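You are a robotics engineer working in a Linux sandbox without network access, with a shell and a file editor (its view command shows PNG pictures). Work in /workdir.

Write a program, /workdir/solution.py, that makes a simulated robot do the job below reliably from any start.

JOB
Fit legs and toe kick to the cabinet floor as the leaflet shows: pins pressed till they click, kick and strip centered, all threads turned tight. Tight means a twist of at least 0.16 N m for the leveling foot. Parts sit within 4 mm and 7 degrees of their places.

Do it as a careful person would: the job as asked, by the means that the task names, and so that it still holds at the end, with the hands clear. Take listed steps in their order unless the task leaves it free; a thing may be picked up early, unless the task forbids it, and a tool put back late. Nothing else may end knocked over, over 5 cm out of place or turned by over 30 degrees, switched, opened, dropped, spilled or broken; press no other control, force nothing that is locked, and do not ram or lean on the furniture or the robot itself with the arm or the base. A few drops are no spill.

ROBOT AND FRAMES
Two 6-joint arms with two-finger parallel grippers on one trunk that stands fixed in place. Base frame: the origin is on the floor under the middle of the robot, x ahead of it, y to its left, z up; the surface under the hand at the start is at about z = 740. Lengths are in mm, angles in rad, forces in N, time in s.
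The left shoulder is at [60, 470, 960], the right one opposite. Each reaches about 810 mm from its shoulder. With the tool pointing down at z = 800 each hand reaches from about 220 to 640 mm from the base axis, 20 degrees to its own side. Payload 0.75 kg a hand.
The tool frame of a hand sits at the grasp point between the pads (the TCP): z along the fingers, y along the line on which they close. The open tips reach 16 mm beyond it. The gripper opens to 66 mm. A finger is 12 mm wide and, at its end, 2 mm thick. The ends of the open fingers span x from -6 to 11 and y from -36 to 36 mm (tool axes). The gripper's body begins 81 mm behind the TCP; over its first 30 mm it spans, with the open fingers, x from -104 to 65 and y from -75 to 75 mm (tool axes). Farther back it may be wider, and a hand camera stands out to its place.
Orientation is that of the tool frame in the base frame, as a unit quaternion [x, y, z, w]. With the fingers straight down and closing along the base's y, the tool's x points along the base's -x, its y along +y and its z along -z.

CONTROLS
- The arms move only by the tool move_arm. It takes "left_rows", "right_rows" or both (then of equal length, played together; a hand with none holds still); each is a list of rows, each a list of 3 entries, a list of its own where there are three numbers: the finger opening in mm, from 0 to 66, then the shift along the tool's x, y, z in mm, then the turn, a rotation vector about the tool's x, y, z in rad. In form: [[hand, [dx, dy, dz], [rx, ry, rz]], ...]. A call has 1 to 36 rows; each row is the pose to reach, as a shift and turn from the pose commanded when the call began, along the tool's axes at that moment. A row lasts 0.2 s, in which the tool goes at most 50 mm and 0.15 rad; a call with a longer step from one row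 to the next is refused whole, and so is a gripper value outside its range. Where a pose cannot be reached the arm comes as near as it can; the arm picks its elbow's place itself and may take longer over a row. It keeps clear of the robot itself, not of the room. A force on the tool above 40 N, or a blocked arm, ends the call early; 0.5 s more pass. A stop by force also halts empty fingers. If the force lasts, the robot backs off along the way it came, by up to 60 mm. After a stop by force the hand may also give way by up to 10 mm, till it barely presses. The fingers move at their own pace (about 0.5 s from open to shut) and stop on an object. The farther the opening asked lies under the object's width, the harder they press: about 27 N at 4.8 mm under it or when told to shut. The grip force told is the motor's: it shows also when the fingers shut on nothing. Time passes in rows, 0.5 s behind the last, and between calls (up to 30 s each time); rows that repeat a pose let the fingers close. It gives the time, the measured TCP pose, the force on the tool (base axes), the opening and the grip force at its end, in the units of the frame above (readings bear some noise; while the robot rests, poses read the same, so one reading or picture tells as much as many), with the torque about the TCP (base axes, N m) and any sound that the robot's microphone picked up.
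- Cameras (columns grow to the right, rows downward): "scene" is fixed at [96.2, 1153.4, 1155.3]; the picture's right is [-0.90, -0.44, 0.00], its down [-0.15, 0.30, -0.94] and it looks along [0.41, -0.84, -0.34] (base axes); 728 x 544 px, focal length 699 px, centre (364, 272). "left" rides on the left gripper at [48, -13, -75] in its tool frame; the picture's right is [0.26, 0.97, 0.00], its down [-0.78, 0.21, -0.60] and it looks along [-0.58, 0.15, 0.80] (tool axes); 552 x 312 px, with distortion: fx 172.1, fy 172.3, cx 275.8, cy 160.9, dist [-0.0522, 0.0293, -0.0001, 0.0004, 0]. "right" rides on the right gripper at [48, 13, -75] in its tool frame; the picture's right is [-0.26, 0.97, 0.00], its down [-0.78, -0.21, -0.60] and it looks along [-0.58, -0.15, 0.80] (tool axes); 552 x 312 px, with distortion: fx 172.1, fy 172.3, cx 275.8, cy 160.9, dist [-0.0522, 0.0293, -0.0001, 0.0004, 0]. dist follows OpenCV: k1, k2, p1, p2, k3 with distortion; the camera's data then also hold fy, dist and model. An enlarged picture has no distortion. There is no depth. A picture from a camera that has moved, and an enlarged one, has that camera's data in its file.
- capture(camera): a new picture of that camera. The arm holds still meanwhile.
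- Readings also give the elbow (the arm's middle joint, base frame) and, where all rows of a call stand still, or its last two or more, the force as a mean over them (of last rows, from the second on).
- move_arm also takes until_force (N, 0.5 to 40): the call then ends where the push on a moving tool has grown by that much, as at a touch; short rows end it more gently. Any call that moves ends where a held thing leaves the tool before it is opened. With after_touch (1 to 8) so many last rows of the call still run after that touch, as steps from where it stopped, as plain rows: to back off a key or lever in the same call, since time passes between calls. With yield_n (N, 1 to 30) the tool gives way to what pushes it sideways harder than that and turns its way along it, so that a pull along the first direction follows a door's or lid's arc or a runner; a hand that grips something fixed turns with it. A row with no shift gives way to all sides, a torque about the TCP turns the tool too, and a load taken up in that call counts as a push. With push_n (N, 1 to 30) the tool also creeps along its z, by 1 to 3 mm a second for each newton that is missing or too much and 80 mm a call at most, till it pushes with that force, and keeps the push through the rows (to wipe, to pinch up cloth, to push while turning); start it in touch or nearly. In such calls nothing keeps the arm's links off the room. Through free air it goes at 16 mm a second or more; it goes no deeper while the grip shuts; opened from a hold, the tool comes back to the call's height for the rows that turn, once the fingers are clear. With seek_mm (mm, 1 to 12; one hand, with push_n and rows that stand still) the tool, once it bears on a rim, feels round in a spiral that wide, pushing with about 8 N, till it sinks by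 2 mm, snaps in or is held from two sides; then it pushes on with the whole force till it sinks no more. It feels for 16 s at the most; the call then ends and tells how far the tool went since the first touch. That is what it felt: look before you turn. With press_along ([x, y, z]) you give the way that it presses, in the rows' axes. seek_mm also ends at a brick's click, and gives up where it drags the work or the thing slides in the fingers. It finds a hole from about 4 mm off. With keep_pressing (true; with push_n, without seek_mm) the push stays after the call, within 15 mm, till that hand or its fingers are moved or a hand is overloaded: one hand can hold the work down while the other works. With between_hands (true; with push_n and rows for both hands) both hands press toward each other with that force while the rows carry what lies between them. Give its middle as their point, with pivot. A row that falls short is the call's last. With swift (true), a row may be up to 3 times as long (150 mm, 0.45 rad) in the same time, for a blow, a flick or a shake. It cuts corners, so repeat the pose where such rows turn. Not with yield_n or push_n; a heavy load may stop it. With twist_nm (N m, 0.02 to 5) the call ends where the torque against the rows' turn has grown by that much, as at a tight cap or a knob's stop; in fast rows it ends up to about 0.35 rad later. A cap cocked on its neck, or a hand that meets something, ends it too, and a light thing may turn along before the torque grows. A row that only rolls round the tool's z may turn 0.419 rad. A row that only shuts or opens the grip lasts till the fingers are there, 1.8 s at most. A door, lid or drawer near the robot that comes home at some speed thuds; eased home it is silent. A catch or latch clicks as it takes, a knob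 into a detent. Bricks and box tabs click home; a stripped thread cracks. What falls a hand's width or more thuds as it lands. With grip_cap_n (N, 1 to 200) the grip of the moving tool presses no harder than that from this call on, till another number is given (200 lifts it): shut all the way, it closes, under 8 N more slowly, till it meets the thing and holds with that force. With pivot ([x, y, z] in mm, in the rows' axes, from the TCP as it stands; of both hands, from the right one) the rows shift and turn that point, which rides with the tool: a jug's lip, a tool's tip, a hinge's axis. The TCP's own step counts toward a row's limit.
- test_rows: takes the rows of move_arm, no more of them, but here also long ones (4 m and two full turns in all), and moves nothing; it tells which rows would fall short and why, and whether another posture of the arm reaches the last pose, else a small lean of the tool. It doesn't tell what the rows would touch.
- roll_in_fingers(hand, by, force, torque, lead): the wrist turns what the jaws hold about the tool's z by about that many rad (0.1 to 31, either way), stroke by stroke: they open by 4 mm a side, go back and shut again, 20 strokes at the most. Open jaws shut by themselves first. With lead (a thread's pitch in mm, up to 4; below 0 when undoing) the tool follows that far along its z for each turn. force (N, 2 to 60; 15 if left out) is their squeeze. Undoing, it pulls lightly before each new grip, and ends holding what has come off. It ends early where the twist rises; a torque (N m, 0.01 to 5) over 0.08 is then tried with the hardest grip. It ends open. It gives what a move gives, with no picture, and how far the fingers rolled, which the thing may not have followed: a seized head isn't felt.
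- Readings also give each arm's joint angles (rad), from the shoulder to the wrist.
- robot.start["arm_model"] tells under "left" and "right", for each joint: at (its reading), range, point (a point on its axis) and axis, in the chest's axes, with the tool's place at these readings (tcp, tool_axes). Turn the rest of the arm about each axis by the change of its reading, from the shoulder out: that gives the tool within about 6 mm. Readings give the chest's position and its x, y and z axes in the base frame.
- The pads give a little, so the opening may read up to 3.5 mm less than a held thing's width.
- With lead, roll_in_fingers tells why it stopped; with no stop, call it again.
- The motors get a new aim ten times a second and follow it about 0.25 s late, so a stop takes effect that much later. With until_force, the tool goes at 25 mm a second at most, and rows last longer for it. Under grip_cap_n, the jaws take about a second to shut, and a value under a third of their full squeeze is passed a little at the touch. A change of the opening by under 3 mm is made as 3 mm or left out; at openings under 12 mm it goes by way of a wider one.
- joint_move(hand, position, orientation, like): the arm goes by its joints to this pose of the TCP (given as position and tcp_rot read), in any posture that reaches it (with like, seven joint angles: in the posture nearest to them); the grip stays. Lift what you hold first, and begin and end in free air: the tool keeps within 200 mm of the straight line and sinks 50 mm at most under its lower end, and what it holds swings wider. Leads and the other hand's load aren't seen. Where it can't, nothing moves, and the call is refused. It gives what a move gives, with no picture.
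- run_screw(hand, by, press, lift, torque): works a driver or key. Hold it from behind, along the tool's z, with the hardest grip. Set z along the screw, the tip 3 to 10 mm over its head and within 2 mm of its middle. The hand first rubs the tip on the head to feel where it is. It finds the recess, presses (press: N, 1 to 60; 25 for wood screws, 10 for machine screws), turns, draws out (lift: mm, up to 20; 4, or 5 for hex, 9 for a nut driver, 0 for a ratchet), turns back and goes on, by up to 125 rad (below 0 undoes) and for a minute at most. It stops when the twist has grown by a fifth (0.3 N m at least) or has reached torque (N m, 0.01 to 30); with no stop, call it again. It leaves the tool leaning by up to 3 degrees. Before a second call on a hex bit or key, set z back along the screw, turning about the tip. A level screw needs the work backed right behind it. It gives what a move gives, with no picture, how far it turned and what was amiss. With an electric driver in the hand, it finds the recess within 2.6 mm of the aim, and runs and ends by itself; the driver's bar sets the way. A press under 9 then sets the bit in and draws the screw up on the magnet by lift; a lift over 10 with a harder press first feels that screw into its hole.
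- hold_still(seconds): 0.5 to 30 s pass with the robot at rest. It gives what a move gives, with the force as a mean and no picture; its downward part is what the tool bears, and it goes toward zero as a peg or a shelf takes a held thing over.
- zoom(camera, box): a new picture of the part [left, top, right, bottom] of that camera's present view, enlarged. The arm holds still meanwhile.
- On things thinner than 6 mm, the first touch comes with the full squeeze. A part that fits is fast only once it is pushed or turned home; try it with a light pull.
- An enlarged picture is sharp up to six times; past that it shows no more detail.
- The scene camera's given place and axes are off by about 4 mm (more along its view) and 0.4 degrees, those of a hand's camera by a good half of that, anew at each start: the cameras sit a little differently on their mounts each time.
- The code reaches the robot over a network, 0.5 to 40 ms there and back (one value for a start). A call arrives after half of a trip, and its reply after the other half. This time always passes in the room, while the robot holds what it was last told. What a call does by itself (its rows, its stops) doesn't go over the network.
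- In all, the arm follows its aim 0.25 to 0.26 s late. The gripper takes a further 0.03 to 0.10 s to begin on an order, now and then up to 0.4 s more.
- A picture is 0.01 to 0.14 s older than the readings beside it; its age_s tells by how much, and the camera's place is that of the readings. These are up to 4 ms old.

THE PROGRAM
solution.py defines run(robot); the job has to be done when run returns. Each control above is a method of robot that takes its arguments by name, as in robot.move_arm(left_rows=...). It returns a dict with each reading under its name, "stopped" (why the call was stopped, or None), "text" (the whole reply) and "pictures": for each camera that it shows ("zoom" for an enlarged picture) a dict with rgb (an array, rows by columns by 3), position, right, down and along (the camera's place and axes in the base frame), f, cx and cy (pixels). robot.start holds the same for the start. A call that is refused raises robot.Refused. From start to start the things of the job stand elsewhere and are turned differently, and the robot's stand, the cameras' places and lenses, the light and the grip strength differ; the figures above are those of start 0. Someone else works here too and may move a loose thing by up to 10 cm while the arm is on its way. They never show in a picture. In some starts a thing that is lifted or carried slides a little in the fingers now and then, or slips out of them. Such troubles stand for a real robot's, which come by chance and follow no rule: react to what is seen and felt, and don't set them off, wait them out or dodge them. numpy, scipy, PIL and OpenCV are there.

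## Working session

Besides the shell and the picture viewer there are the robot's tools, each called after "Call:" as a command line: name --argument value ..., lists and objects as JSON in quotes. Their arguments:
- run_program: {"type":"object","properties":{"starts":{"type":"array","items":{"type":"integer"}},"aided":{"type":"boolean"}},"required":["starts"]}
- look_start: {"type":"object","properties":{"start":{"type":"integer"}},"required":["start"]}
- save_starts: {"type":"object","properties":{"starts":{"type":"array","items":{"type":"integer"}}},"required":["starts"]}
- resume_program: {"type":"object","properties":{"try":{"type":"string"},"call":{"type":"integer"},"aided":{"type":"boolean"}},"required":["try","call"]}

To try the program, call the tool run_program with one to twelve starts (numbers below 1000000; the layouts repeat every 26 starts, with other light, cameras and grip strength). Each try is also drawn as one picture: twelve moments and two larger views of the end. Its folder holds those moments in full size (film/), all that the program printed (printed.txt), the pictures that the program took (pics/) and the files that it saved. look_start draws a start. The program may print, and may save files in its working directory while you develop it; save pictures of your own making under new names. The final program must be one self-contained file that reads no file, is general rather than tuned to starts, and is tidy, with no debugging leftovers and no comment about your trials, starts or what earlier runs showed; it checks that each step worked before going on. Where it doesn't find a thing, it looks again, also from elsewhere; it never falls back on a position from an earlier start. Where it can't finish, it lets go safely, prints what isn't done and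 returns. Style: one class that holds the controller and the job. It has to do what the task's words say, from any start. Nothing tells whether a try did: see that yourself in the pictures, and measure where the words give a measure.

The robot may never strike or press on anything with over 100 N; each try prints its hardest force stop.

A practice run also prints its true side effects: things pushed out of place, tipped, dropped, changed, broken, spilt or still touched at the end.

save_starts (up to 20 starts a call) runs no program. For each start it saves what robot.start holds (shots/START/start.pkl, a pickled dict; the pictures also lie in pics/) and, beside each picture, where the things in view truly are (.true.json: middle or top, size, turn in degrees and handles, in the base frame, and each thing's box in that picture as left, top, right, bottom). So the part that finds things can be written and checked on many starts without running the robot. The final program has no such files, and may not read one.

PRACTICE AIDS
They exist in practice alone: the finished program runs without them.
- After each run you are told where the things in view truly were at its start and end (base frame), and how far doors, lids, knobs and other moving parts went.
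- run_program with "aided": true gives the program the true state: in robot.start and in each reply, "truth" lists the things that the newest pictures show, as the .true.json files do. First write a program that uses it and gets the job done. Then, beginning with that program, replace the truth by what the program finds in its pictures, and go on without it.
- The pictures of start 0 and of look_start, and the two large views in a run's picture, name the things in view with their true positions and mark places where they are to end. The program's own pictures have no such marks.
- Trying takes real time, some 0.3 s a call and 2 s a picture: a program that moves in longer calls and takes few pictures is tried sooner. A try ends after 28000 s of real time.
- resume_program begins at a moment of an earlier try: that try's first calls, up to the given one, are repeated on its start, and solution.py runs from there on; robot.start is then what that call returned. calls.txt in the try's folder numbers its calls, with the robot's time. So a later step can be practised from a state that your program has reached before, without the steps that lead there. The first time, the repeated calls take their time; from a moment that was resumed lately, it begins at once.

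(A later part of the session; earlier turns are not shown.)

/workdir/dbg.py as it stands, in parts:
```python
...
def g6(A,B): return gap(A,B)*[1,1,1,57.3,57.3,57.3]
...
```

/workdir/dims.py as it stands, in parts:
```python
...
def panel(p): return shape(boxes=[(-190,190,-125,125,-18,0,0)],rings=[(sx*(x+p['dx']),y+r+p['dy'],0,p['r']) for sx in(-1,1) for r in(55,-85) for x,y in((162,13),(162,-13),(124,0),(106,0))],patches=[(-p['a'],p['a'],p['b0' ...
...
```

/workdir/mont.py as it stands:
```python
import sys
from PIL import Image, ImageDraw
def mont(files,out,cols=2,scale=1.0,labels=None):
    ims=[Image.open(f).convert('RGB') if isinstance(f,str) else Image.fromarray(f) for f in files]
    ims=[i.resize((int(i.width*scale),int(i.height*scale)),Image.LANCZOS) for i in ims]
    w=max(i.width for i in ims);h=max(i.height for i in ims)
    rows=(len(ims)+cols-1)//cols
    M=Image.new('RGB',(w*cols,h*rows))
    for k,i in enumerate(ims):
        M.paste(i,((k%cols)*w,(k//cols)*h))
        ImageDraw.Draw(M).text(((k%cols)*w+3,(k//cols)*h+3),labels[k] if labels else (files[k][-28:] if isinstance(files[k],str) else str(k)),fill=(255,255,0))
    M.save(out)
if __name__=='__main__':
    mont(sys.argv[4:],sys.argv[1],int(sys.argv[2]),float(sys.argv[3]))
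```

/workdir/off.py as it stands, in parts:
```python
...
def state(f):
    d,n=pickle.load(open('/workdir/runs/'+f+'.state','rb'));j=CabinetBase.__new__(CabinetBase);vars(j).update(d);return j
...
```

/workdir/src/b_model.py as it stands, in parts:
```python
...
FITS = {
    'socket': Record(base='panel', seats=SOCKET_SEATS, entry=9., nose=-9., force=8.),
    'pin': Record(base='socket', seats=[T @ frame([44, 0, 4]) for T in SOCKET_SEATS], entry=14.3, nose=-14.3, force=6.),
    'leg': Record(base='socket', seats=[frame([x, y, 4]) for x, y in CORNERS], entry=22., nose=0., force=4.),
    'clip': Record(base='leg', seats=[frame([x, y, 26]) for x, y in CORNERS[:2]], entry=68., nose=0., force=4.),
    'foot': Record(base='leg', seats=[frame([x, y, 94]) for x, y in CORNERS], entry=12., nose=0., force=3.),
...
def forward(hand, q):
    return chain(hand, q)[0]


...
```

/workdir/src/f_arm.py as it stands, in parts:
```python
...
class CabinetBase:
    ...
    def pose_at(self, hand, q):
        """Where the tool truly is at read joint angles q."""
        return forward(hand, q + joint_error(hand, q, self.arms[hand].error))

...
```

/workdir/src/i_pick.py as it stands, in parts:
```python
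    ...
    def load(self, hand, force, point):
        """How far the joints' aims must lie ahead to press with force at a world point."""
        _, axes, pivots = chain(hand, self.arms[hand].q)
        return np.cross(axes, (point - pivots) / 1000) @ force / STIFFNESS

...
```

View /workdir/runs/032_start0/film.png

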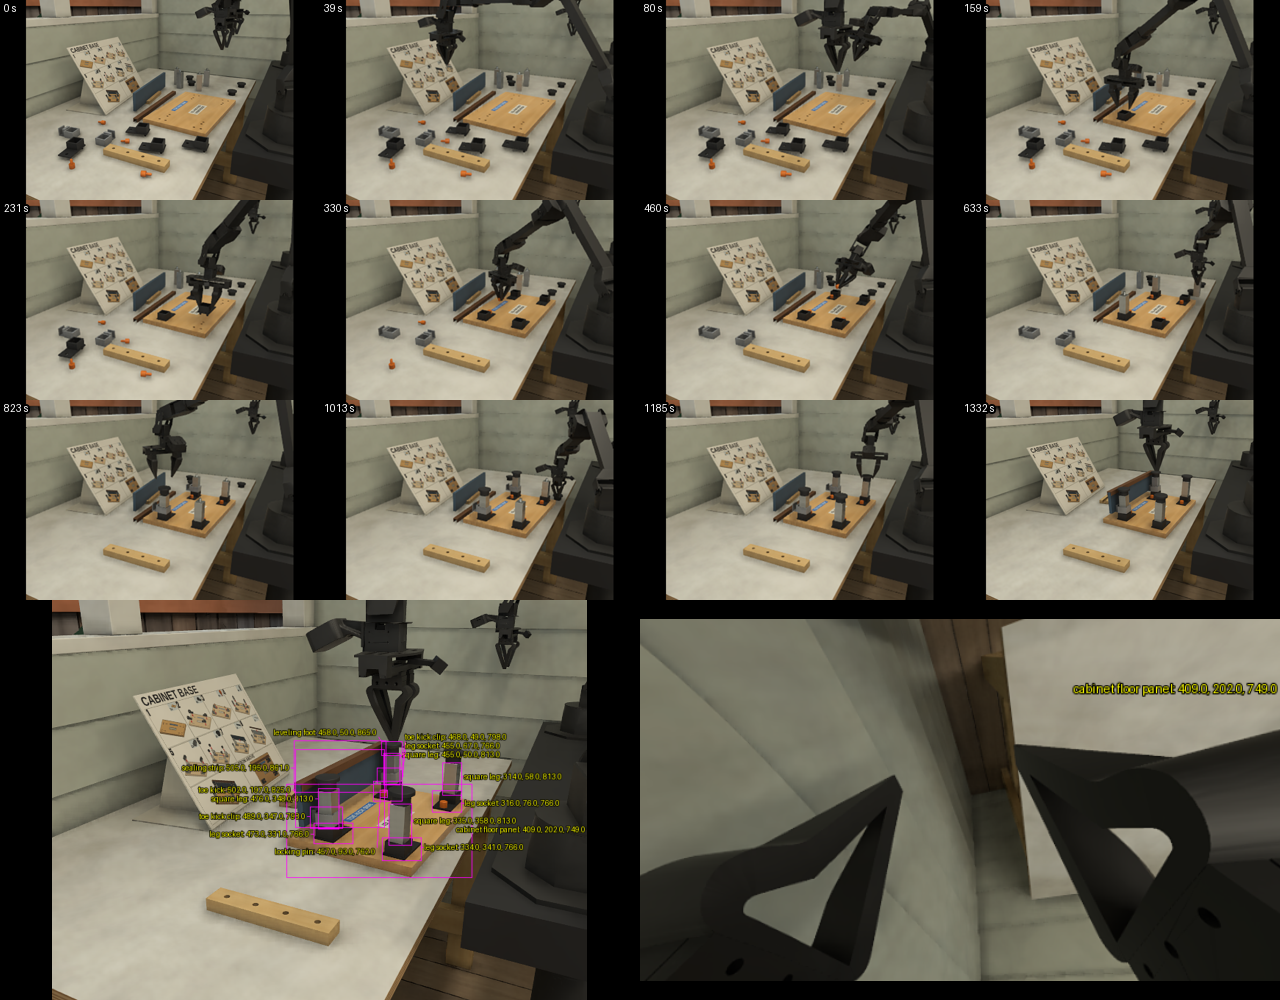

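```bash
cd /workdir; for s in 0 3 5; do echo "== $s"; sed -n '/STEP kick/,$p' runs/032_start$s/log.txt | grep -E "BAR|sink|shift|PICK|STEP|TROUBLE|TEXT" | cut -c1-170 | head -40; done
```

```text
== 0
[5092 #788] STEP kick 0
[5098 #788] PICK strip [576. 202. 748.] left cost 0.7 last True tilt 0 0 swing [0. 0. 0.] w 19.2 to [379. 203. 758.]
[5188 #804] PICK kick [648. 124. 786.] left cost 7.54 last True tilt 31 33 swing [-8.  0.  0.] w 12.0 to [495. 195. 814.]
[5376 #823]   shift [-0.4  0.2  2.5 -0.1  0.   0.1]
[5402 #824]   sink 0 -0.9 [-0.6  2.5 -0.9  0.3  0.2  0.1] [ 2.5 -1.9  7.2]
[5488 #831] BAR True [-1.2 -1.1 -1.6 -2.  -0.1  0.1]
[5488 #831] STEP strip 0
[5488 #831] PICK strip [378. 203. 766.] left cost 0.83 last True tilt 5 16 swing [-0.  0.  0.] w 19.2 to [504. 195. 867.]
[5715 #851]   shift [-0.3 -0.2 -0.4 -0.1  0.1 -0. ]
[5735 #852]   sink 0 0.07 [ 0.2 -0.2  0.1  0.1 -0.2 -0.2] [-1.6  1.3  9.9]
[5777 #859] BAR True [-6.2  3.2 -2.2 -1.2 -0.1 -0. ]
[5848 #866]   shift [ 0.5  0.1 -1.4 -0.  -0.   0. ]
[5854 #867]   sink 0 -0.68 [-0.3  0.3 -0.7  0.1  0.1  0.1] [-6.   3.6  4.5]
[5901 #874] BAR True [-0.   5.9 -2.3 -1.7 -0.1 -0.1]
== 3
[5421 #828] STEP kick 0
[5422 #828] PICK kick [656.  90. 786.] left cost 14.99 last True tilt 35 33 swing [-18.  -0.   0.] w 12.0 to [491.  98. 814.]
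[5617 #847]   shift [-0.3 -0.4 -1.6 -0.3 -0.1 -0. ]
[5641 #848]   sink 0 1.74 [ 0.1  0.5  1.7 -0.2  0.2  0.1] [ 2.1 -0.6 12.2]
[5723 #859] BAR True [ 0.5  0.  -0.5 -2.7  0.   0.1]
[5723 #859] STEP strip 0
[5723 #859] PICK strip [604. 171. 748.] left cost 3.91 last True tilt 25 29 swing [ 0. -0.  0.] w 19.2 to [503.  97. 868.]
[5933 #879]   shift [ 0.1 -0.  -0.5  0.3  0.  -0.3]
[5954 #880]   sink 0 -1.29 [ 1.1  0.1 -1.3  0.  -0.9 -0.4] [ 2.4 -1.  10. ]
[6479 #913] TROUBLE RuntimeError('the strip did not go in') hook:1682 < insert:1937
[6533 #920] PICK strip [374. 106. 766.] left cost 3.85 last True tilt 30 34 swing [0. 0. 0.] w 19.2 to [503.  97. 868.]
[6935 #950]   shift [ 0.2  0.1  0.8  0.1  0.  -0.1]
[6951 #951]   sink 0 -1.43 [ 1.   0.7 -1.5  0.  -0.4 -0.1] [ 0.4 -0.4 11.2]
[7025 #962] BAR True [-0.4  4.7  0.9 -3.   0.   0.1]
== 5
[5160 #789] STEP kick 0
[5163 #789] PICK strip [552.  74. 748.] left cost 3.48 last True tilt 11 10 swing [-4. -0. -0.] w 19.2 to [363.  97. 758.]
[5246 #805] PICK kick [639. 110. 786.] left cost 9.09 last True tilt 31 33 swing [10.  0. -0.] w 12.0 to [479.  93. 814.]
[5293 #815] TEXT move_arm stopped in row 6 (left hand): the held thing left the tool; the commanded pose is now the measured one
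[5293 #815] TROUBLE RuntimeError('the left hand was stopped on its way') travel:1073 < hover:1481 < aim:1596 < hook:1659 < insert:1937
[5309 #820] PICK kick [600. 103. 780.] left cost 5.13 last True tilt 21 25 swing [-6. -0.  0.] w 12.0 to [479.  93. 814.]
[5494 #837]   shift [ 0.2  0.1 -0.3 -0.  -0.   0.2]
[5519 #838]   sink 0 -0.15 [ 1.3  0.6 -0.2 -0.2  0.3  0.4] [ 1.   0.9 12.4]
[5620 #849] BAR True [ 0.6  0.1 -0.9 -1.8  0.   0. ]
[5620 #849] STEP strip 0
[5620 #849] PICK strip [363.  97. 766.] left cost 2.77 last True tilt 25 29 swing [-0.  0.  0.] w 19.2 to [489.  93. 868.]
[5831 #867]   shift [-0.3 -0.5 -2.4 -0.2  0.1 -0.1]
[5848 #868]   sink 0 -1.13 [-0.7  2.3 -1.1  0.7  0.1 -0.3] [ 5.3 -2.2  6.3]
[5914 #879] BAR True [-1.2  1.4  0.5 -1.6  0.1  0. ]
```

```bash
cd /workdir; python3 - <<'E'
import json
d=json.load(open('shots/0/pics/000_scene.true.json'))
print(type(d), d.keys() if isinstance(d,dict) else len(d))
L=d if isinstance(d,list) else list(d.values())[0]
for t in L[:2]+L[9:13]: print(json.dumps(t)[:420])
E
ls runs/032_start0 | head -40 | tr '\n' ' '; ls runs/032_start0/film; cat runs/032_start0/printed.txt | head
```

```text
<class 'dict'> dict_keys(['time_s', 'things'])
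calls.txt clip0.state clip1.state film film.png foot0.state foot1.state foot2.state foot3.state kick0.state leg0.state leg1.state leg2.state leg3.state log.txt moves.pkl ov pics pin0.state pin1.state pin2.state pin3.state printed.txt replies.txt socket0.state socket1.state socket2.state socket3.state solution.py strip0.state survey.state 00_0s.png
01_39s.png
02_80s.png
03_159s.png
04_231s.png
05_330s.png
06_460s.png
07_633s.png
08_823s.png
09_1013s.png
10_1185s.png
11_1332s.pngTraceback (most recent call last):
  File "<stdin>", line 5, in <module>
TypeError: 'float' object is not subscriptable
```

View /workdir/start0/pics/000_scene.png

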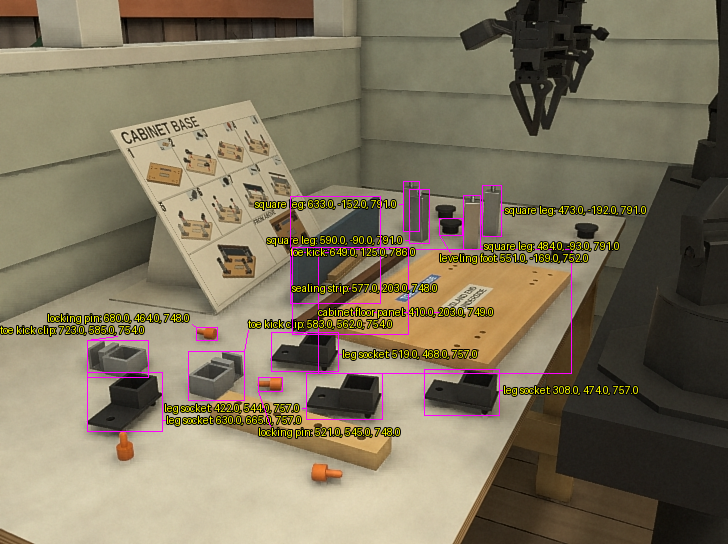

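```bash
cd /workdir; for s in 1 10; do echo "== $s"; sed -n '/STEP foot 1/,$p' runs/032_start$s/log.txt | grep -vE "fit |settle" | cut -c1-150 | head -9; done; echo == 9; sed -n '/STEP foot 1/,$p' runs/032_start9/log.txt | grep -vE "settle" | cut -c1-170 | head -70
```

```text
== 1
[3479 #627] STEP foot 1
[3479 #627] PICK foot [ 317. -123.  752.] left cost 1.24 last True tilt 20 20 swing [-0. -0. -0.] w 46.0 to [490.  61. 852.]
[3573 #646]   peck True [0. 0.] [ 0.5  0.4 -5.9]
[3584 #647]   sink 5.0 -0.02 [ 0.7 -0.8  5.   0.2 -0.3  0.2] [-0.4  0.8  4.8]
[3605 #650] stroke left 16 10
[3618 #651] TROUBLE RuntimeError('the left hand cannot reach its aim') lower:1448 < hover:1482 < tighten:1861
[3618 #651] RECOVER [('left', 60.3, False), ('right', 38.2, False)]
[3618 #651] stroke left 16 10
[3620 #652] TROUBLE RuntimeError('the left hand cannot reach its aim') lower:1448 < hover:1482 < tighten:1861
== 10
[3181 #566] STEP foot 1
[3181 #566] PICK foot [308. -84. 752.] right cost 0.91 last True tilt 15 15 swing [0. 0. 0.] w 46.0 to [452.  15. 852.]
[3262 #584]   peck True [0. 0.] [-0.3  0.2 -5.4]
[3272 #585]   sink 5.0 -0.07 [ 0.3 -0.5  4.9 -0.8  0.2 -0.4] [3.3 3.  3.9]
[3287 #588] stroke left 15 15
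[3302 #590] TROUBLE RuntimeError('the left hand cannot reach its aim') lower:1448 < hover:1482 < tighten:1861
[3302 #590] RECOVER [('left', 61.0, False), ('right', 60.5, False)]
[3302 #590] stroke left 15 15
[3305 #591] TROUBLE RuntimeError('the left hand cannot reach its aim') lower:1448 < hover:1482 < tighten:1861
== 9
[3413 #603] STEP foot 1
[3413 #603] PICK foot [ 658. -311.  752.] right cost 1.17 last True tilt 15 15 swing [ 0. -0. -0.] w 46.0 to [463.  10. 852.]
[3433 #608]   fit foot 0.88 70 [ 0.4 -1.2 -3.3 -0.1 -0.1  0.1] sd [ 2  2  3  5  4 50]
[3451 #613]   fit foot 0.67 74 [-0.4  0.1 -1.5 -0.4  0.1  0.1] sd [1 1 2 4 3 8]
[3470 #616]   fit foot 0.56 74 [ 0.   0.   0.   0.   0.3 -0. ] sd [2 1 3 5 5 8]
[3470 #616]   fit leg 0.54 130 [ 1.4 -1.8 -1.4  1.   0.2  0.4] sd [6 8 5 5 4 7]
[3479 #619]   fit leg 0.8 113 [ 0.7 -1.8  0.1 -0.   0.   0.1] sd [10 24  7  2  2  2]
[3479 #619]   fit foot 0.97 21 [ 0.  -0.1  0.3  0.  -0.  -0. ] sd [3 6 2 3 3 4]
[3512 #622]   peck False [0. 0.] [-1.5  3.7 12.9]
[3544 #625]   peck False [-0.3  0.5] [ 0.8 -0.1  8.1]
[3574 #628]   peck False [-0.3 -0.5] [ 2.3 -0.6  8.3]
[3605 #631]   peck False [ 0.6 -0. ] [-0.3  1.6  6.5]
[3615 #634]   fit foot 0.61 74 [ 0.   0.1  0.3  0.   0.1 -0. ] sd [2 1 3 5 5 8]
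[3615 #634]   fit leg 0.53 125 [ 2.3 -2.6 -1.5  0.2  0.  -0.1] sd [6 8 5 6 4 7]
[3644 #639]   peck True [0. 0.] [ 0.9  0.8 -4.5]
[3656 #640]   sink 5.0 -0.02 [ 0.4 -1.9  5.  -0.6  0.5 -0.1] [-10.5 -11.1  -1.3]
[3675 #643] stroke left 15 30
[3701 #647]   fit foot 0.68 83 [ 2.  -2.3 -1.5 -0.   0.2 -0. ] sd [ 2  2  2  4  4 50]
[3755 #653]   trace 15 [-0.2  1.1  1.9 -0.1 -0.5 -0.7] twist 0.03 F [-13.2   9.7  -1.8]
[3766 #655]   trace 15 [-1.  -0.1  4.2 -0.   0.1 -0. ] twist 0.02 F [-8.6 13.3  0.3]
[3805 #657]   trace 15 [-2.2 -0.9  2.   0.2 -0.  -0.2] twist -0.03 F [-13.3  11.2  -0.8]
[3817 #659]   trace 15 [-0.2 -1.   4.3  0.1  0.  -0. ] twist 0.01 F [-7.9 13.4 -1.1]
[3859 #661]   trace 15 [-3.9 -3.3  4.7  0.1  0.4  0.1] twist -0.17 F [-14.7  11.1   0.3]
[3895 #662]   wring 0.02 44.6 19.4
[3895 #662] TROUBLE RuntimeError('the left hand cannot reach its aim') slide_to:1429 < wring:1839 < tighten:1879
[3895 #662] RECOVER [('left', 44.6, False), ('right', 60.4, False)]
[3926 #664] stroke left 15 25
[3949 #667]   fit foot 0.71 78 [ 1.4 -2.1 -1.2 -0.   0.1 -0. ] sd [ 2  2  2  4  4 50]
[4012 #673]   trace 15 [-0.8  1.1  1.6  0.2  0.1  0.6] twist -0.09 F [-14.7  10.9  -2.1]
[4028 #675]   trace 15 [ 1.5 -0.2  5.6 -0.3 -0.2 -0.1] twist -0.03 F [-9.2 14.3  0.4]
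[4067 #677]   trace 15 [-1.3 -1.   2.   0.1  0.1  0.4] twist -0.09 F [-13.2  10.2  -2.3]
[4078 #679]   trace 15 [ 0.9  1.8  4.5 -0.3 -0.2 -0.4] twist 0.02 F [-9.2 13.4  0.2]
[4121 #681]   trace 15 [-1.9 -1.   4.9 -0.4 -0.2  0.2] twist -0.05 F [-12.8   9.1  -1. ]
[4144 #683]   trace 15 [ 0.2  0.8  5.5 -0.3 -0.1 -0. ] twist 0.02 F [-9.6 13.  -0.6]
[4185 #685]   trace 15 [-1.3  0.3  3.  -0.  -0.1  0.2] twist -0.06 F [-12.9  10.7  -2.9]
[4202 #687]   trace 15 [-0.1  0.6  5.6 -0.6 -0.1  0. ] twist -0.01 F [-7.6 10.7 -1.5]
[4244 #689] TEXT move_arm stopped in row 9 (left hand): the torque grew by the amount asked; the commanded pose is now the measured one
[4244 #689]   trace 15 [-0.8 -3.5  4.7 -0.5  0.2 20.5] twist 0.21 F [ 9.8 -8.1  3.8]
[4264 #690]   wring 0.02 44.6 16.3
[4286 #691]   wring 0.02 44.6 16.7
[4315 #692]   wring 0.08 44.6 16.3
[4315 #692] TROUBLE RuntimeError('the left hand cannot reach its aim') slide_to:1429 < wring:1839 < tighten:1879
[4315 #692] RECOVER [('left', 44.6, False), ('right', 60.4, False)]
[4334 #694] stroke left 15 25
[4359 #698]   fit foot 0.12 74 [-2.5 -0.  -1.4  0.   0.1  0. ] sd [ 5  3  7  6  6 50]
[4359 #698] PICK foot [463.  10. 864.] left cost 0.69 last True tilt 15 15 swing [ 0.  0. -0.] w 46.0 to [463.  10. 852.]
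[4375 #701]   fit foot 0.11 68 [-1.5  2.8  0.3  0.   0.   0. ] sd [ 4  3  8  7  6 50]
[4704 #764] rediscover foot [380.9 144.2 777.8]
[4704 #764] PICK foot [381. 144. 778.] left cost 3.46 last True tilt 39 30 swing [ 0. -0.  0.] w 46.0 to [463.  10. 852.]
[4757 #768]   fit foot 0.13 94 [ 1.   2.7 -0.2  0.1  0.5 -8.6] sd [2 3 8 7 5 6]
[5015 #831] TROUBLE RuntimeError('a foot was not found') rediscover:1289 < pick:1537
[5015 #831] RECOVER [('left', 0.7, False), ('right', 0.0, False)]
[5314 #895] rediscover foot [379.7 187.5 777.8]
[5314 #895] PICK foot [380. 188. 778.] left cost 4.42 last True tilt 24 45 swing [-0.  0.  0.] w 46.0 to [463.  10. 852.]
[5365 #899]   fit foot 0.24 95 [ 3.   2.   2.7  0.3  0.  -5.5] sd [2 1 6 3 7 6]
[5643 #962] rediscover foot [502.4  -6.1 770. ]
[5645 #962] TROUBLE RuntimeError('no hand can bring a foot to its place') bring:1902 < insert:1939
[5645 #962] RECOVER [('left', 0.0, False), ('right', 0.0, False)]
[5647 #962] TROUBLE RuntimeError('no hand can bring a foot to its place') bring:1902 < insert:1939
[5647 #962] RECOVER [('left', 0.0, False), ('right', 0.0, False)]
[5648 #962] TROUBLE RuntimeError('no hand can bring a foot to its place') bring:1902 < insert:1939
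[5648 #962] RECOVER [('left', 0.0, False), ('right', 0.0, False)]
```

```bash
cd /workdir; for s in 0 3 5 6; do echo "== $s"; grep -E "^\S+ +\S* *\S* ?(stroke|STEP foot|DONE foot|  wring)|stroke|wring|DONE foot" runs/032_start$s/log.txt | sed -E 's/^\[ *[0-9]+ #[0-9]+\] +//' | awk '{ if ($1=="wring") printf "%s ", $2; else if ($1=="stroke") printf "%s %s %s: ", $2,$3,$4; else print "|",$0}'; done; cat off.py
```

```text
== 0
| STEP foot 0
left 33 0: 0.22 0.3 0.36 | DONE foot 0 clock 876.1
| STEP foot 1
left 33 0: 0.22 0.27 0.35 0.85 | DONE foot 1 clock 982.2
| STEP foot 2
left 33 0: 0.26 0.33 0.28 0.73 | DONE foot 2 clock 1100.4
| STEP foot 3
left 33 0: -0.0 0.1 0.66 | DONE foot 3 clock 1196.3
== 3
| STEP foot 0
left 33 0: 0.0 0.12 0.71 | DONE foot 0 clock 974.9
| STEP foot 1
right 33 0: 0.24 0.22 0.38 0.69 | DONE foot 1 clock 978.3
| STEP foot 2
left 33 0: -0.02 0.13 0.41 1.05 | DONE foot 2 clock 1187.0
| STEP foot 3
left 33 0: 0.22 0.27 0.33 0.76 | DONE foot 3 clock 1281.5
== 5
| STEP foot 0
left 33 0: -0.02 0.12 0.48 0.99 | DONE foot 0 clock 900.4
| STEP foot 1
right 33 0: -0.02 0.06 0.7 | DONE foot 1 clock 903.6
| STEP foot 2
left 33 0: 0.16 0.34 0.33 | DONE foot 2 clock 1100.8
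| STEP foot 3
left 33 0: -0.01 0.13 0.34 1.02 | DONE foot 3 clock 1203.9
== 6
| STEP foot 0
left 33 0: 0.18 0.25 0.34 0.64 | DONE foot 0 clock 854.4
| STEP foot 1
left 17 20: 0.03 0.15 0.89 | DONE foot 1 clock 964.2
| STEP foot 2
left 33 0: 0.16 0.36 0.38 | DONE foot 2 clock 1077.3
| STEP foot 3
left 33 0: 0.19 0.25 0.37 0.74 | DONE foot 3 clock 1165.1
# offline: load a state without a robot
import glob,os,sys
os.chdir('/workdir/tmp')
exec(''.join(open(f).read() for f in sorted(glob.glob('/workdir/src/[a-y]_*.py')))+open('/workdir/dbg.py').read())
def state(f):
    d,n=pickle.load(open('/workdir/runs/'+f+'.state','rb'));j=CabinetBase.__new__(CabinetBase);vars(j).update(d);return j
def tilt(T): return round(np.degrees(angle_between(T[:3,2],-EZ)))
def show(m): return m and (round(float(m.cost),1),m.hand,tilt(m.source@m.stance),tilt(m.goal@inv(m.hold.T)),(rotvec(m.stance@m.hold.T)/DEG).round(),m.hold.width,m.last,m.goal[:3,3].round())
```

```bash
cd /workdir; grep -il crack runs/032*/replies.txt; cat mv.py; python3 mv.py 032_start9 616 642 | cut -c1-200
```

```text
import pickle,numpy as np,sys
np.set_printoptions(suppress=True,precision=2,linewidth=200)
f=open(f'runs/{sys.argv[1]}/moves.pkl','rb');a,b=int(sys.argv[2]),int(sys.argv[3])
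while 1:
    try: n,h,P,q,F,tq,r,o=pickle.load(f)
    except EOFError: break
    if a<=n<=b: print(n,h,len(P),r,'q',q,'lag',((P[-1]-q)*1e3).round(),'F',F,'tq',tq)
617 right 2 True q [0.85 0.84 0.75 0.04 1.26 0.02] lag [  4. -12.  -8.   2. -13.   3.] F [ -9.1 -10.7  -1.2] tq [-0.1   0.    0.04]
618 right 3 True q [0.85 0.85 0.8  0.05 1.2  0.02] lag [  5.  -4. -12.  -0.   1.   6.] F [1.3 1.2 3.4] tq [-0.25  0.1   0.04]
620 right 8 True q [0.85 0.86 0.81 0.04 1.18 0.02] lag [ 8. -6. -3.  6. -4. 10.] F [2.1 3.2 6.2] tq [-0.25  0.1   0.06]
621 right 2 True q [0.85 0.86 0.81 0.04 1.18 0.02] lag [ 6. -5.  3.  3. -9.  8.] F [-2.8 -2.9  7.3] tq [-0.25  0.16  0.01]
622 right 4 True q [0.85 0.86 0.76 0.04 1.22 0.02] lag [  5. -41.   0.  -3. -12.   3.] F [-2.1 -1.4 -3.4] tq [ 0.15 -0.13  0.03]
623 right 6 True q [0.85 0.84 0.83 0.04 1.16 0.02] lag [  9.   6. -28.   0.  16.   8.] F [7.9 8.3 9.3] tq [-0.22  0.1   0.04]
624 right 2 True q [0.85 0.84 0.83 0.04 1.16 0.02] lag [  7.   6. -17.  -3.   4.   6.] F [-0.4 -0.8  5.7] tq [-0.16  0.18  0.03]
625 right 4 True q [0.85 0.84 0.81 0.04 1.2  0.02] lag [  6. -40. -16.  -2.  -4.   7.] F [ 1.4  1.5 -5.2] tq [ 0.12 -0.19 -0.01]
626 right 6 True q [0.85 0.84 0.84 0.04 1.17 0.02] lag [  9.   3. -21.   1.   8.   8.] F [5.3 6.  8.6] tq [-0.24  0.04  0.01]
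627 right 2 True q [0.85 0.84 0.84 0.04 1.16 0.02] lag [  7.   5. -17.  -2.   3.   6.] F [2.7 2.4 8.6] tq [-0.11  0.16 -0.01]
628 right 4 True q [0.85 0.83 0.83 0.04 1.18 0.02] lag [  6. -33. -30.  -0.   5.   7.] F [ 2.3  1.3 -4. ] tq [ 0.19 -0.06  0.01]
629 right 6 True q [0.85 0.85 0.82 0.04 1.17 0.02] lag [  8.   2. -18.   5.  10.   9.] F [6.4 6.4 8.5] tq [-0.2   0.09  0.04]
630 right 2 True q [0.85 0.85 0.82 0.04 1.17 0.02] lag [  6.   2. -10.   1.  -1.   4.] F [2.7 2.7 7.8] tq [-0.18  0.09  0.  ]
631 right 4 True q [0.85 0.85 0.8  0.04 1.19 0.02] lag [  7. -41. -20.  -3.   5.   8.] F [ 2.5  2.1 -5.3] tq [ 0.22 -0.1   0.  ]
632 right 3 True q [0.82 0.83 0.75 0.04 1.3  0.01] lag [  6. -38. -26.  -2.   7.  -0.] F [ 1.4  2.7 -4.2] tq [ 0.14 -0.2  -0.05]
633 right 5 True q [0.82 0.82 0.79 0.03 1.25 0.  ] lag [  6.  -6. -10.   5.  -1.   4.] F [1.5 0.1 3.1] tq [-0.18  0.1   0.03]
635 right 2 True q [0.85 0.84 0.75 0.03 1.26 0.03] lag [  8.   1. -39.  -2.  12.   8.] F [ -9.8 -12.2  -2.7] tq [ 0.14 -0.05  0.01]
636 right 3 True q [0.85 0.86 0.78 0.03 1.21 0.03] lag [  8.  -2. -18.  -3.   7.  10.] F [0.  1.4 3.5] tq [-0.11  0.15 -0.01]
637 right 7 True q [0.86 0.86 0.79 0.03 1.21 0.04] lag [  6.  -1. -33.   3.  13.   2.] F [-2.6 -5.1 -1. ] tq [ 0.12 -0.12  0.02]
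638 right 8 True q [0.85 0.87 0.79 0.03 1.2  0.04] lag [  9.   2. -28.   1.   8.   5.] F [1.3 1.5 3.3] tq [-0.24  0.09  0.01]
639 right 2 True q [0.85 0.88 0.78 0.03 1.2  0.04] lag [  6. -10. -15.  -2.  -4.   3.] F [-4.6 -6.5  0.3] tq [-0.18  0.1   0.02]
640 right 3 True q [0.85 0.88 0.78 0.03 1.21 0.04] lag [  4.  -8. -14.  -0.  -2.   2.] F [-10.5 -11.1  -1.3] tq [ 0.21 -0.12  0.  ]
641 right 2 True q [0.85 0.89 0.77 0.03 1.22 0.04] lag [  5. -19. -26.  -2.   7.  -0.] F [-7.  -8.  -3.1] tq [ 0.1  -0.15  0.02]
642 right 1 True q [0.85 0.89 0.75 0.03 1.23 0.04] lag [  5. -21. -14.  -0.   0.  -0.] F [-4.89 -5.08 -2.26] tq [ 0.19 -0.09 -0.05]
```

```bash
cd /workdir; ls runs/032_start9/ov | awk '$0>="0600" && $0<"0700"' | tr '\n' ' '; cd runs/032_start9/ov; python3 /workdir/mont.py /workdir/tmp/m.png 3 0.55 0616_leg.jpg 0619_leg.jpg 0634_leg.jpg 0647_foot.jpg 0667_foot.jpg 0698_foot.jpg
```

```text
0608_foot.jpg 0613_foot.jpg 0616_foot.jpg 0616_leg.jpg 0619_foot.jpg 0619_leg.jpg 0634_foot.jpg 0634_leg.jpg 0647_foot.jpg 0667_foot.jpg 0698_foot.jpg 
```

View /workdir/tmp/m.png

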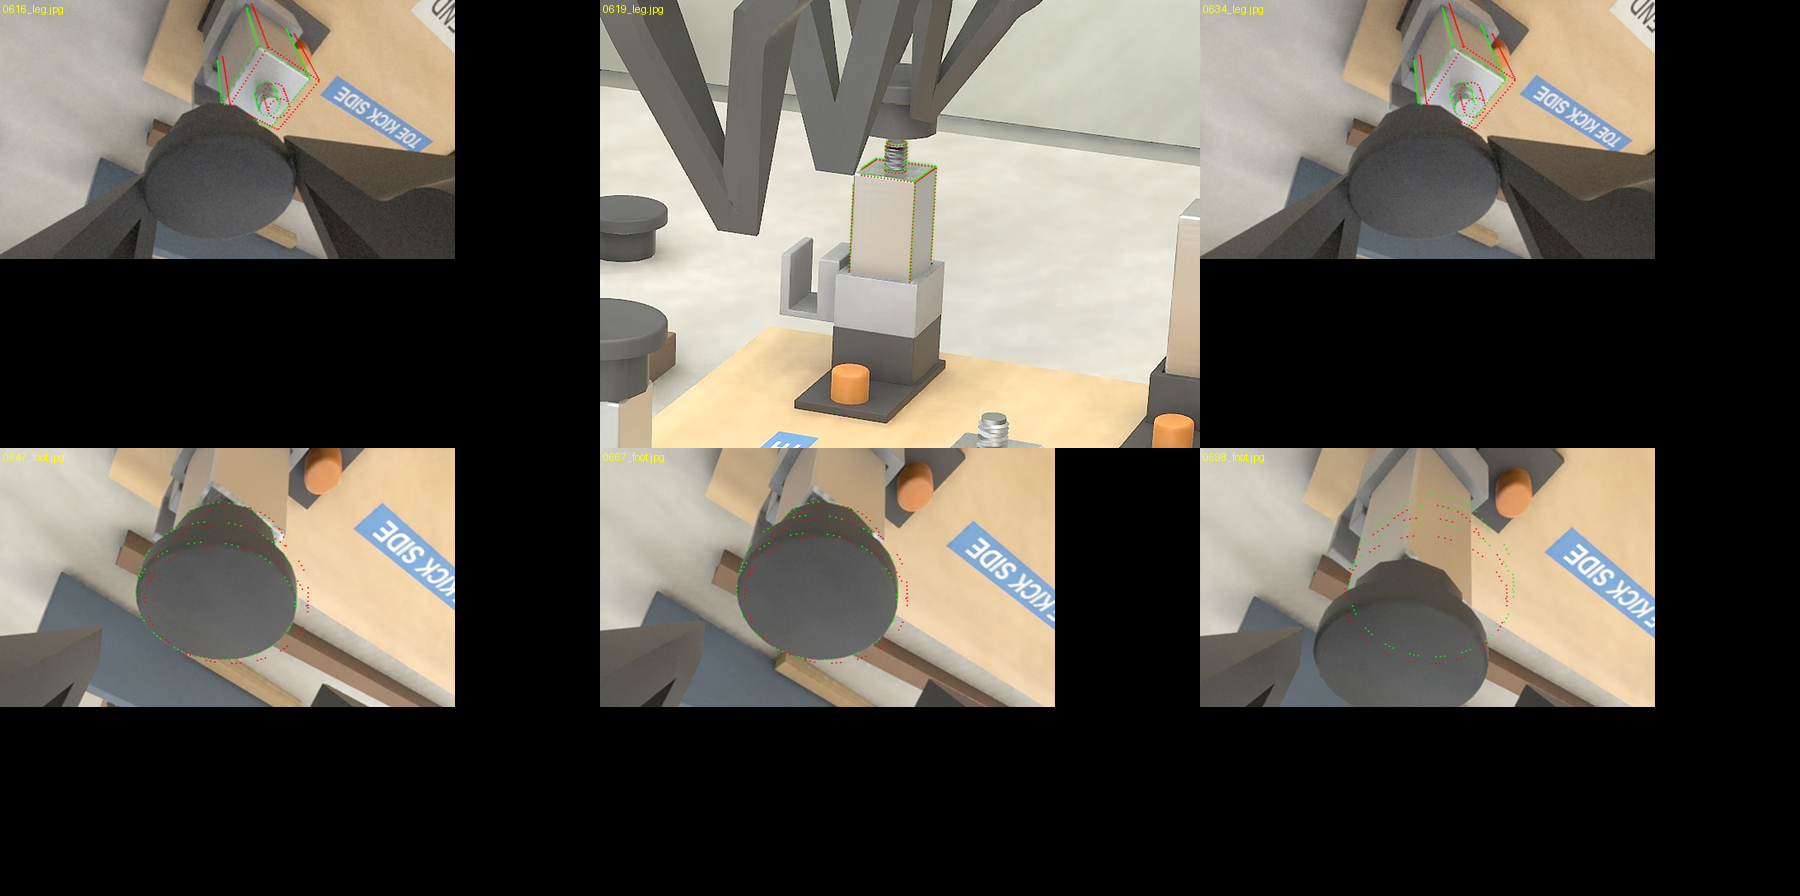

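```bash
cd /workdir; python3 - <<'E'
exec(open('/workdir/off.py').read())
j=state('032_start9/foot0')
f=open('/workdir/runs/032_start9/moves.pkl','rb')
c=j.panel.T@FITS['foot'].seats[1]
while 1:
    try: n,h,P,q,F,tq,r,o=pickle.load(f)
    except EOFError: break
    if 684<=n<=697:
        T=j.pose_at(h,q);print(n,len(P),r,'q',q.round(2).tolist(),'tcp',T[:3,3]-c[:3,3],'y',T[:3,1].round(2).tolist(),'cmd-read',(forward(h,P[-1])-forward(h,q))[:3,3])
E
```

```text
684 1 True q [0.98, 1.04, 0.54, -0.4, 1.47, 1.38] tcp [ 1.  -1.8 25.8] y [-0.35, 0.94, -0.01] cmd-read [ 2.5 -2.5 12.1]
685 9 True q [0.71, 1.06, 0.49, 0.46, 1.5, -1.38] tcp [ 0.5 -1.1 24.8] y [0.87, -0.5, 0.0] cmd-read [ 5.4 -0.9 13.3]
686 1 True q [0.71, 1.06, 0.49, 0.46, 1.5, -1.39] tcp [ 0.6 -1.1 24.8] y [0.87, -0.5, 0.0] cmd-read [ 5.3 -0.9 13.3]
687 8 True q [0.98, 1.02, 0.56, -0.4, 1.45, 1.37] tcp [ 0.6 -1.7 26.8] y [-0.34, 0.94, -0.01] cmd-read [ 2.9 -2.7 10.4]
688 1 True q [0.98, 1.04, 0.54, -0.4, 1.47, 1.37] tcp [ 2.1 -1.8 26.1] y [-0.34, 0.94, -0.0] cmd-read [ 1.3 -2.6 11.1]
689 9 False q [0.73, 0.88, 0.84, 0.43, 1.2, -1.1] tcp [ 1.1 -4.9 25.9] y [0.99, -0.17, -0.0] cmd-read [ 4.3  3.2 11.8]
690 5 True q [0.72, 0.88, 0.81, 0.44, 1.24, -1.13] tcp [ 1.3 -3.9 36.5] y [0.98, -0.2, 0.0] cmd-read [ 4.  -1.9  5.6]
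691 6 True q [0.71, 0.91, 0.71, 0.46, 1.32, -1.23] tcp [ 4.4 -4.5 48.1] y [0.95, -0.3, 0.02] cmd-read [ 0.5 -1.2 -5.9]
692 9 True q [0.71, 0.98, 0.58, 0.47, 1.43, -1.31] tcp [ 5.1 -2.7 48.1] y [0.91, -0.41, 0.02] cmd-read [-1.3 -3.2 -5.9]
693 1 True q [0.71, 0.98, 0.58, 0.47, 1.43, -1.32] tcp [ 5.1 -2.7 48.1] y [0.91, -0.41, 0.03] cmd-read [-1.3 -3.2 -5.9]
694 8 True q [0.7, 0.85, 0.65, 0.46, 1.46, -1.27] tcp [ -2.8   7.4 106.1] y [0.92, -0.38, 0.05] cmd-read [-2.7  1.  11.1]
696 34 True q [0.98, 1.05, 0.36, -0.39, 1.62, 1.29] tcp [-0.2  0.3 74.5] y [-0.34, 0.94, -0.01] cmd-read [ 1.4 -1.4 16.6]
697 8 True q [0.98, 1.03, 0.45, -0.4, 1.56, 1.33] tcp [-0.6 -0.1 59.5] y [-0.34, 0.94, -0.0] cmd-read [ 0.5 -3.1 23.9]
```

```bash
cd /workdir; python3 - <<'E'
exec(open('/workdir/off.py').read())
for s in (0,3,5,6):
  j=state('032_start%d/foot0'%s)
  f=open('/workdir/runs/032_start%d/moves.pkl'%s,'rb');L=[]
  while 1:
    try: L.append(pickle.load(f))
    except EOFError: break
  for i,(n,h,P,q,F,tq,r,o) in enumerate(L):
    if not r:
      print('start',s,'stop at',n,h,'lag before',(forward(h,L[i-1][2][-1])-forward(h,L[i-1][3]))[:3,3])
      T0=j.pose_at(h,q)
      for n,h,P,q,F,tq,r,o in L[i:i+5]:
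        T=j.pose_at(h,q);print('  ',n,len(P),'d',g6(T,T0),'cmd-read',g6(forward(h,P[-1]),forward(h,q))[[0,1,2,5]],'tq',round(tq[2],2),'Fz',F[2])
E
```

```text
start 0 stop at 783 left lag before [ 1.1 -4.9  8.5]
   783 7 d [0. 0. 0. 0. 0. 0.] cmd-read [  0.8  -4.2   8.7 -75.4] tq -0.29 Fz 0.5
   784 4 d [ 0.2 -0.7  0.4 -0.2 -0.1 -1.8] cmd-read [ 2.6 -3.   8.7 -2.2] tq 0.0 Fz -3.9
   785 6 d [ 0.5 -1.1  1.7 -0.4 -0.  -6.9] cmd-read [ 2.5 -2.5  4.6 -3.1] tq 0.1 Fz -4.3
   786 8 d [  0.4  -1.7   2.1  -0.4  -0.2 -10.5] cmd-read [ 1.1 -1.4  1.2 -6.8] tq 0.66 Fz -2.0
   787 1 d [  0.8  -1.5   2.2  -0.2  -0.4 -14.6] cmd-read [ 0.7 -1.6  1.1 -2.7] tq 0.02 Fz -0.6
start 3 stop at 628 left lag before [ 4.  -1.   9.3]
   628 7 d [0. 0. 0. 0. 0. 0.] cmd-read [  4.   -1.6   9.6 -74.2] tq -0.24 Fz 0.2
   629 4 d [ 0.9  0.6  0.3 -0.  -0.1 -2.1] cmd-read [ 2.6 -1.1 10.6 -1.8] tq 0.0 Fz -4.6
   630 6 d [ 0.9  0.6  0.8 -0.1  0.  -7.2] cmd-read [ 1.2 -2.1  8.9 -2.8] tq 0.12 Fz -5.8
   631 7 d [  1.4   0.4   0.8  -0.4  -0.3 -10.3] cmd-read [ 1.2 -1.2  8.  -6.9] tq 0.71 Fz -6.1
   632 1 d [  1.2   0.4   1.1  -0.4  -0.4 -15.2] cmd-read [ 1.4 -1.2  7.7 -1.9] tq 0.01 Fz -3.84
start 3 stop at 761 left lag before [ 3.6 -1.8  4.8]
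   761 7 d [0. 0. 0. 0. 0. 0.] cmd-read [  3.8  -3.3   4.9 -61.3] tq -0.3 Fz 2.1
   762 4 d [ 0.7  0.7  0.1 -0.2  0.1 -1.7] cmd-read [ 2.7 -2.3  6.8 -2.3] tq -0.02 Fz -5.3
   763 6 d [ 1.1  0.4  0.6 -0.1 -0.  -6.6] cmd-read [ 2.  -2.4  6.  -3.6] tq 0.13 Fz -5.2
   764 8 d [  1.5   0.4   0.7  -0.3   0.1 -11.6] cmd-read [ 1.2 -1.9  4.7 -5.6] tq 0.41 Fz -3.7
   765 11 d [  2.2   0.4   1.   -0.6  -0.1 -16.2] cmd-read [ 0.5 -1.7  4.3 -9. ] tq 1.05 Fz -2.8
start 5 stop at 582 left lag before [ 2.9 -2.3  7.4]
   582 7 d [0. 0. 0. 0. 0. 0.] cmd-read [  2.8  -2.3   7.5 -81.5] tq -0.33 Fz -0.5
   583 4 d [ 0.4  0.1  0.1 -0.2 -0.  -1.3] cmd-read [ 3.2 -2.8 10.  -2.6] tq -0.02 Fz -5.5
   584 7 d [ 1.1 -0.4  2.  -0.1 -0.2 -6.6] cmd-read [ 2.  -2.9  7.1 -3.6] tq 0.12 Fz -6.8
   585 8 d [  2.   -0.3   2.4  -0.4  -0.1 -11.1] cmd-read [-1.  -2.2  1.9 -5.9] tq 0.48 Fz -1.0
   586 11 d [  2.2  -0.4   2.3  -0.6  -0.3 -16.2] cmd-read [-1.  -2.   3.2 -8.9] tq 0.99 Fz -2.8
start 5 stop at 645 right lag before [ 2.4  1.6 10.1]
   645 7 d [0. 0. 0. 0. 0. 0.] cmd-read [  2.6   2.8  10.  -82. ] tq -0.34 Fz 0.4
   646 4 d [ 0.8  0.8  1.8  0.2  0.2 -1.8] cmd-read [ 2.   1.6 11.9 -2.4] tq -0.02 Fz -4.7
   647 7 d [ 0.3  2.   4.4  0.1 -0.1 -6.9] cmd-read [ 1.9  1.1 15.5 -3.1] tq 0.06 Fz -2.6
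   648 8 d [  0.2   2.5   5.9   0.3  -0.2 -10.4] cmd-read [ 4.  -1.4 14.1 -7. ] tq 0.7 Fz -1.5
   649 1 d [  2.9   0.8   7.4   0.6  -0.2 -15.1] cmd-read [ 1.4  0.4 12.6 -2.3] tq 0.0 Fz -2.19
start 5 stop at 783 left lag before [ 2.8 -3.1 13. ]
   783 7 d [0. 0. 0. 0. 0. 0.] cmd-read [  0.3  -2.4  14.5 -83.5] tq -0.31 Fz 1.8
   784 4 d [ 0.2  0.4  0.6  0.1 -0.  -2. ] cmd-read [ 2.1 -2.6 14.  -2. ] tq -0.01 Fz -3.2
   785 6 d [-0.   0.1  1.8 -0.2  0.1 -7.2] cmd-read [ 1.7 -3.3 10.5 -2.8] tq 0.13 Fz -5.7
   786 7 d [ -0.1  -0.1   2.1  -0.1   0.  -12.7] cmd-read [ 1.4 -2.5  7.1 -4.5] tq 0.34 Fz -1.0
   787 9 d [  0.6  -0.8   4.7  -0.4   0.1 -16.5] cmd-read [ 1.  -1.9  4.5 -8.6] tq 1.02 Fz -4.9
start 5 stop at 815 left lag before [ 9.1 -3.1 41. ]
   815 8 d [0. 0. 0. 0. 0. 0.] cmd-read [-38.7  -1.4  43.4  -0.5] tq -0.06 Fz 0.3
   817 15 d [-17.  -21.   75.1  26.9 -37.  -81.3] cmd-read [ 0.7  0.1 26.4 -0.2] tq 0.02 Fz -4.3
   819 3 d [-94.6 -36.5  87.4  24.8 -29.7 -84.1] cmd-read [-2.1 -0.6 20.   0.2] tq -0.01 Fz -0.8
   821 15 d [ 49.7   3.4 -13.2 -12.1  75.2 162.4] cmd-read [ 3.1 -0.9  9.6 -0.1] tq 0.04 Fz -1.3
   822 3 d [ 49.9   4.1 -36.1 -11.6  75.  162.5] cmd-read [ 0.1 -2.7  5.3 -0.1] tq -0.08 Fz 3.0
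start 6 stop at 628 left lag before [ 2.6  0.1 17.6]
   628 6 d [0. 0. 0. 0. 0. 0.] cmd-read [  3.5   2.1  11.2 -23.6] tq -0.39 Fz 4.9
   629 4 d [ 0.5  1.8  7.5 -0.1 -0.5 -2. ] cmd-read [ 0.6 -2.4  3.9 -1.5] tq 0.12 Fz -2.8
   630 6 d [ 0.5  2.  15.4 -0.3 -0.4 -6.8] cmd-read [ 0.4 -2.4 -3.9 -2.6] tq 0.18 Fz -1.8
   631 8 d [ 2.   2.3 19.4 -0.3  0.5 -9.8] cmd-read [-1.5 -2.6 -7.9 -6.6] tq 0.88 Fz 1.9
   632 1 d [  2.8   2.   16.7  -0.7  -1.  -14.6] cmd-read [-2.2 -2.3 -5.2 -1.9] tq 0.16 Fz -0.09
start 6 stop at 773 left lag before [ 8.4 -3.8 28.5]
   773 20 d [0. 0. 0. 0. 0. 0.] cmd-read [-190.1  -76.2 -109.7   -0.1] tq 0.01 Fz -0.1
   775 23 d [ 56.9 -14.6 -36.4 -10.6  20.  148.8] cmd-read [ 3.2 -0.5  9.9  0.4] tq -0.03 Fz -0.3
   776 5 d [  69.3  -16.5  -43.4    8.7  -31.5 -176.6] cmd-read [ 2.7  0.7 10.2  0.3] tq -0.06 Fz 1.7
   777 3 d [  66.6  -14.2  -68.6    7.2  -30.9 -176.5] cmd-read [ 3.1 -3.2  8.4 -0. ] tq -0.11 Fz 1.5
   779 4 d [  67.3  -17.7 -110.7    7.8  -32.5 -176.1] cmd-read [3.3 1.2 5.3 0. ] tq -0.11 Fz 1.9
```

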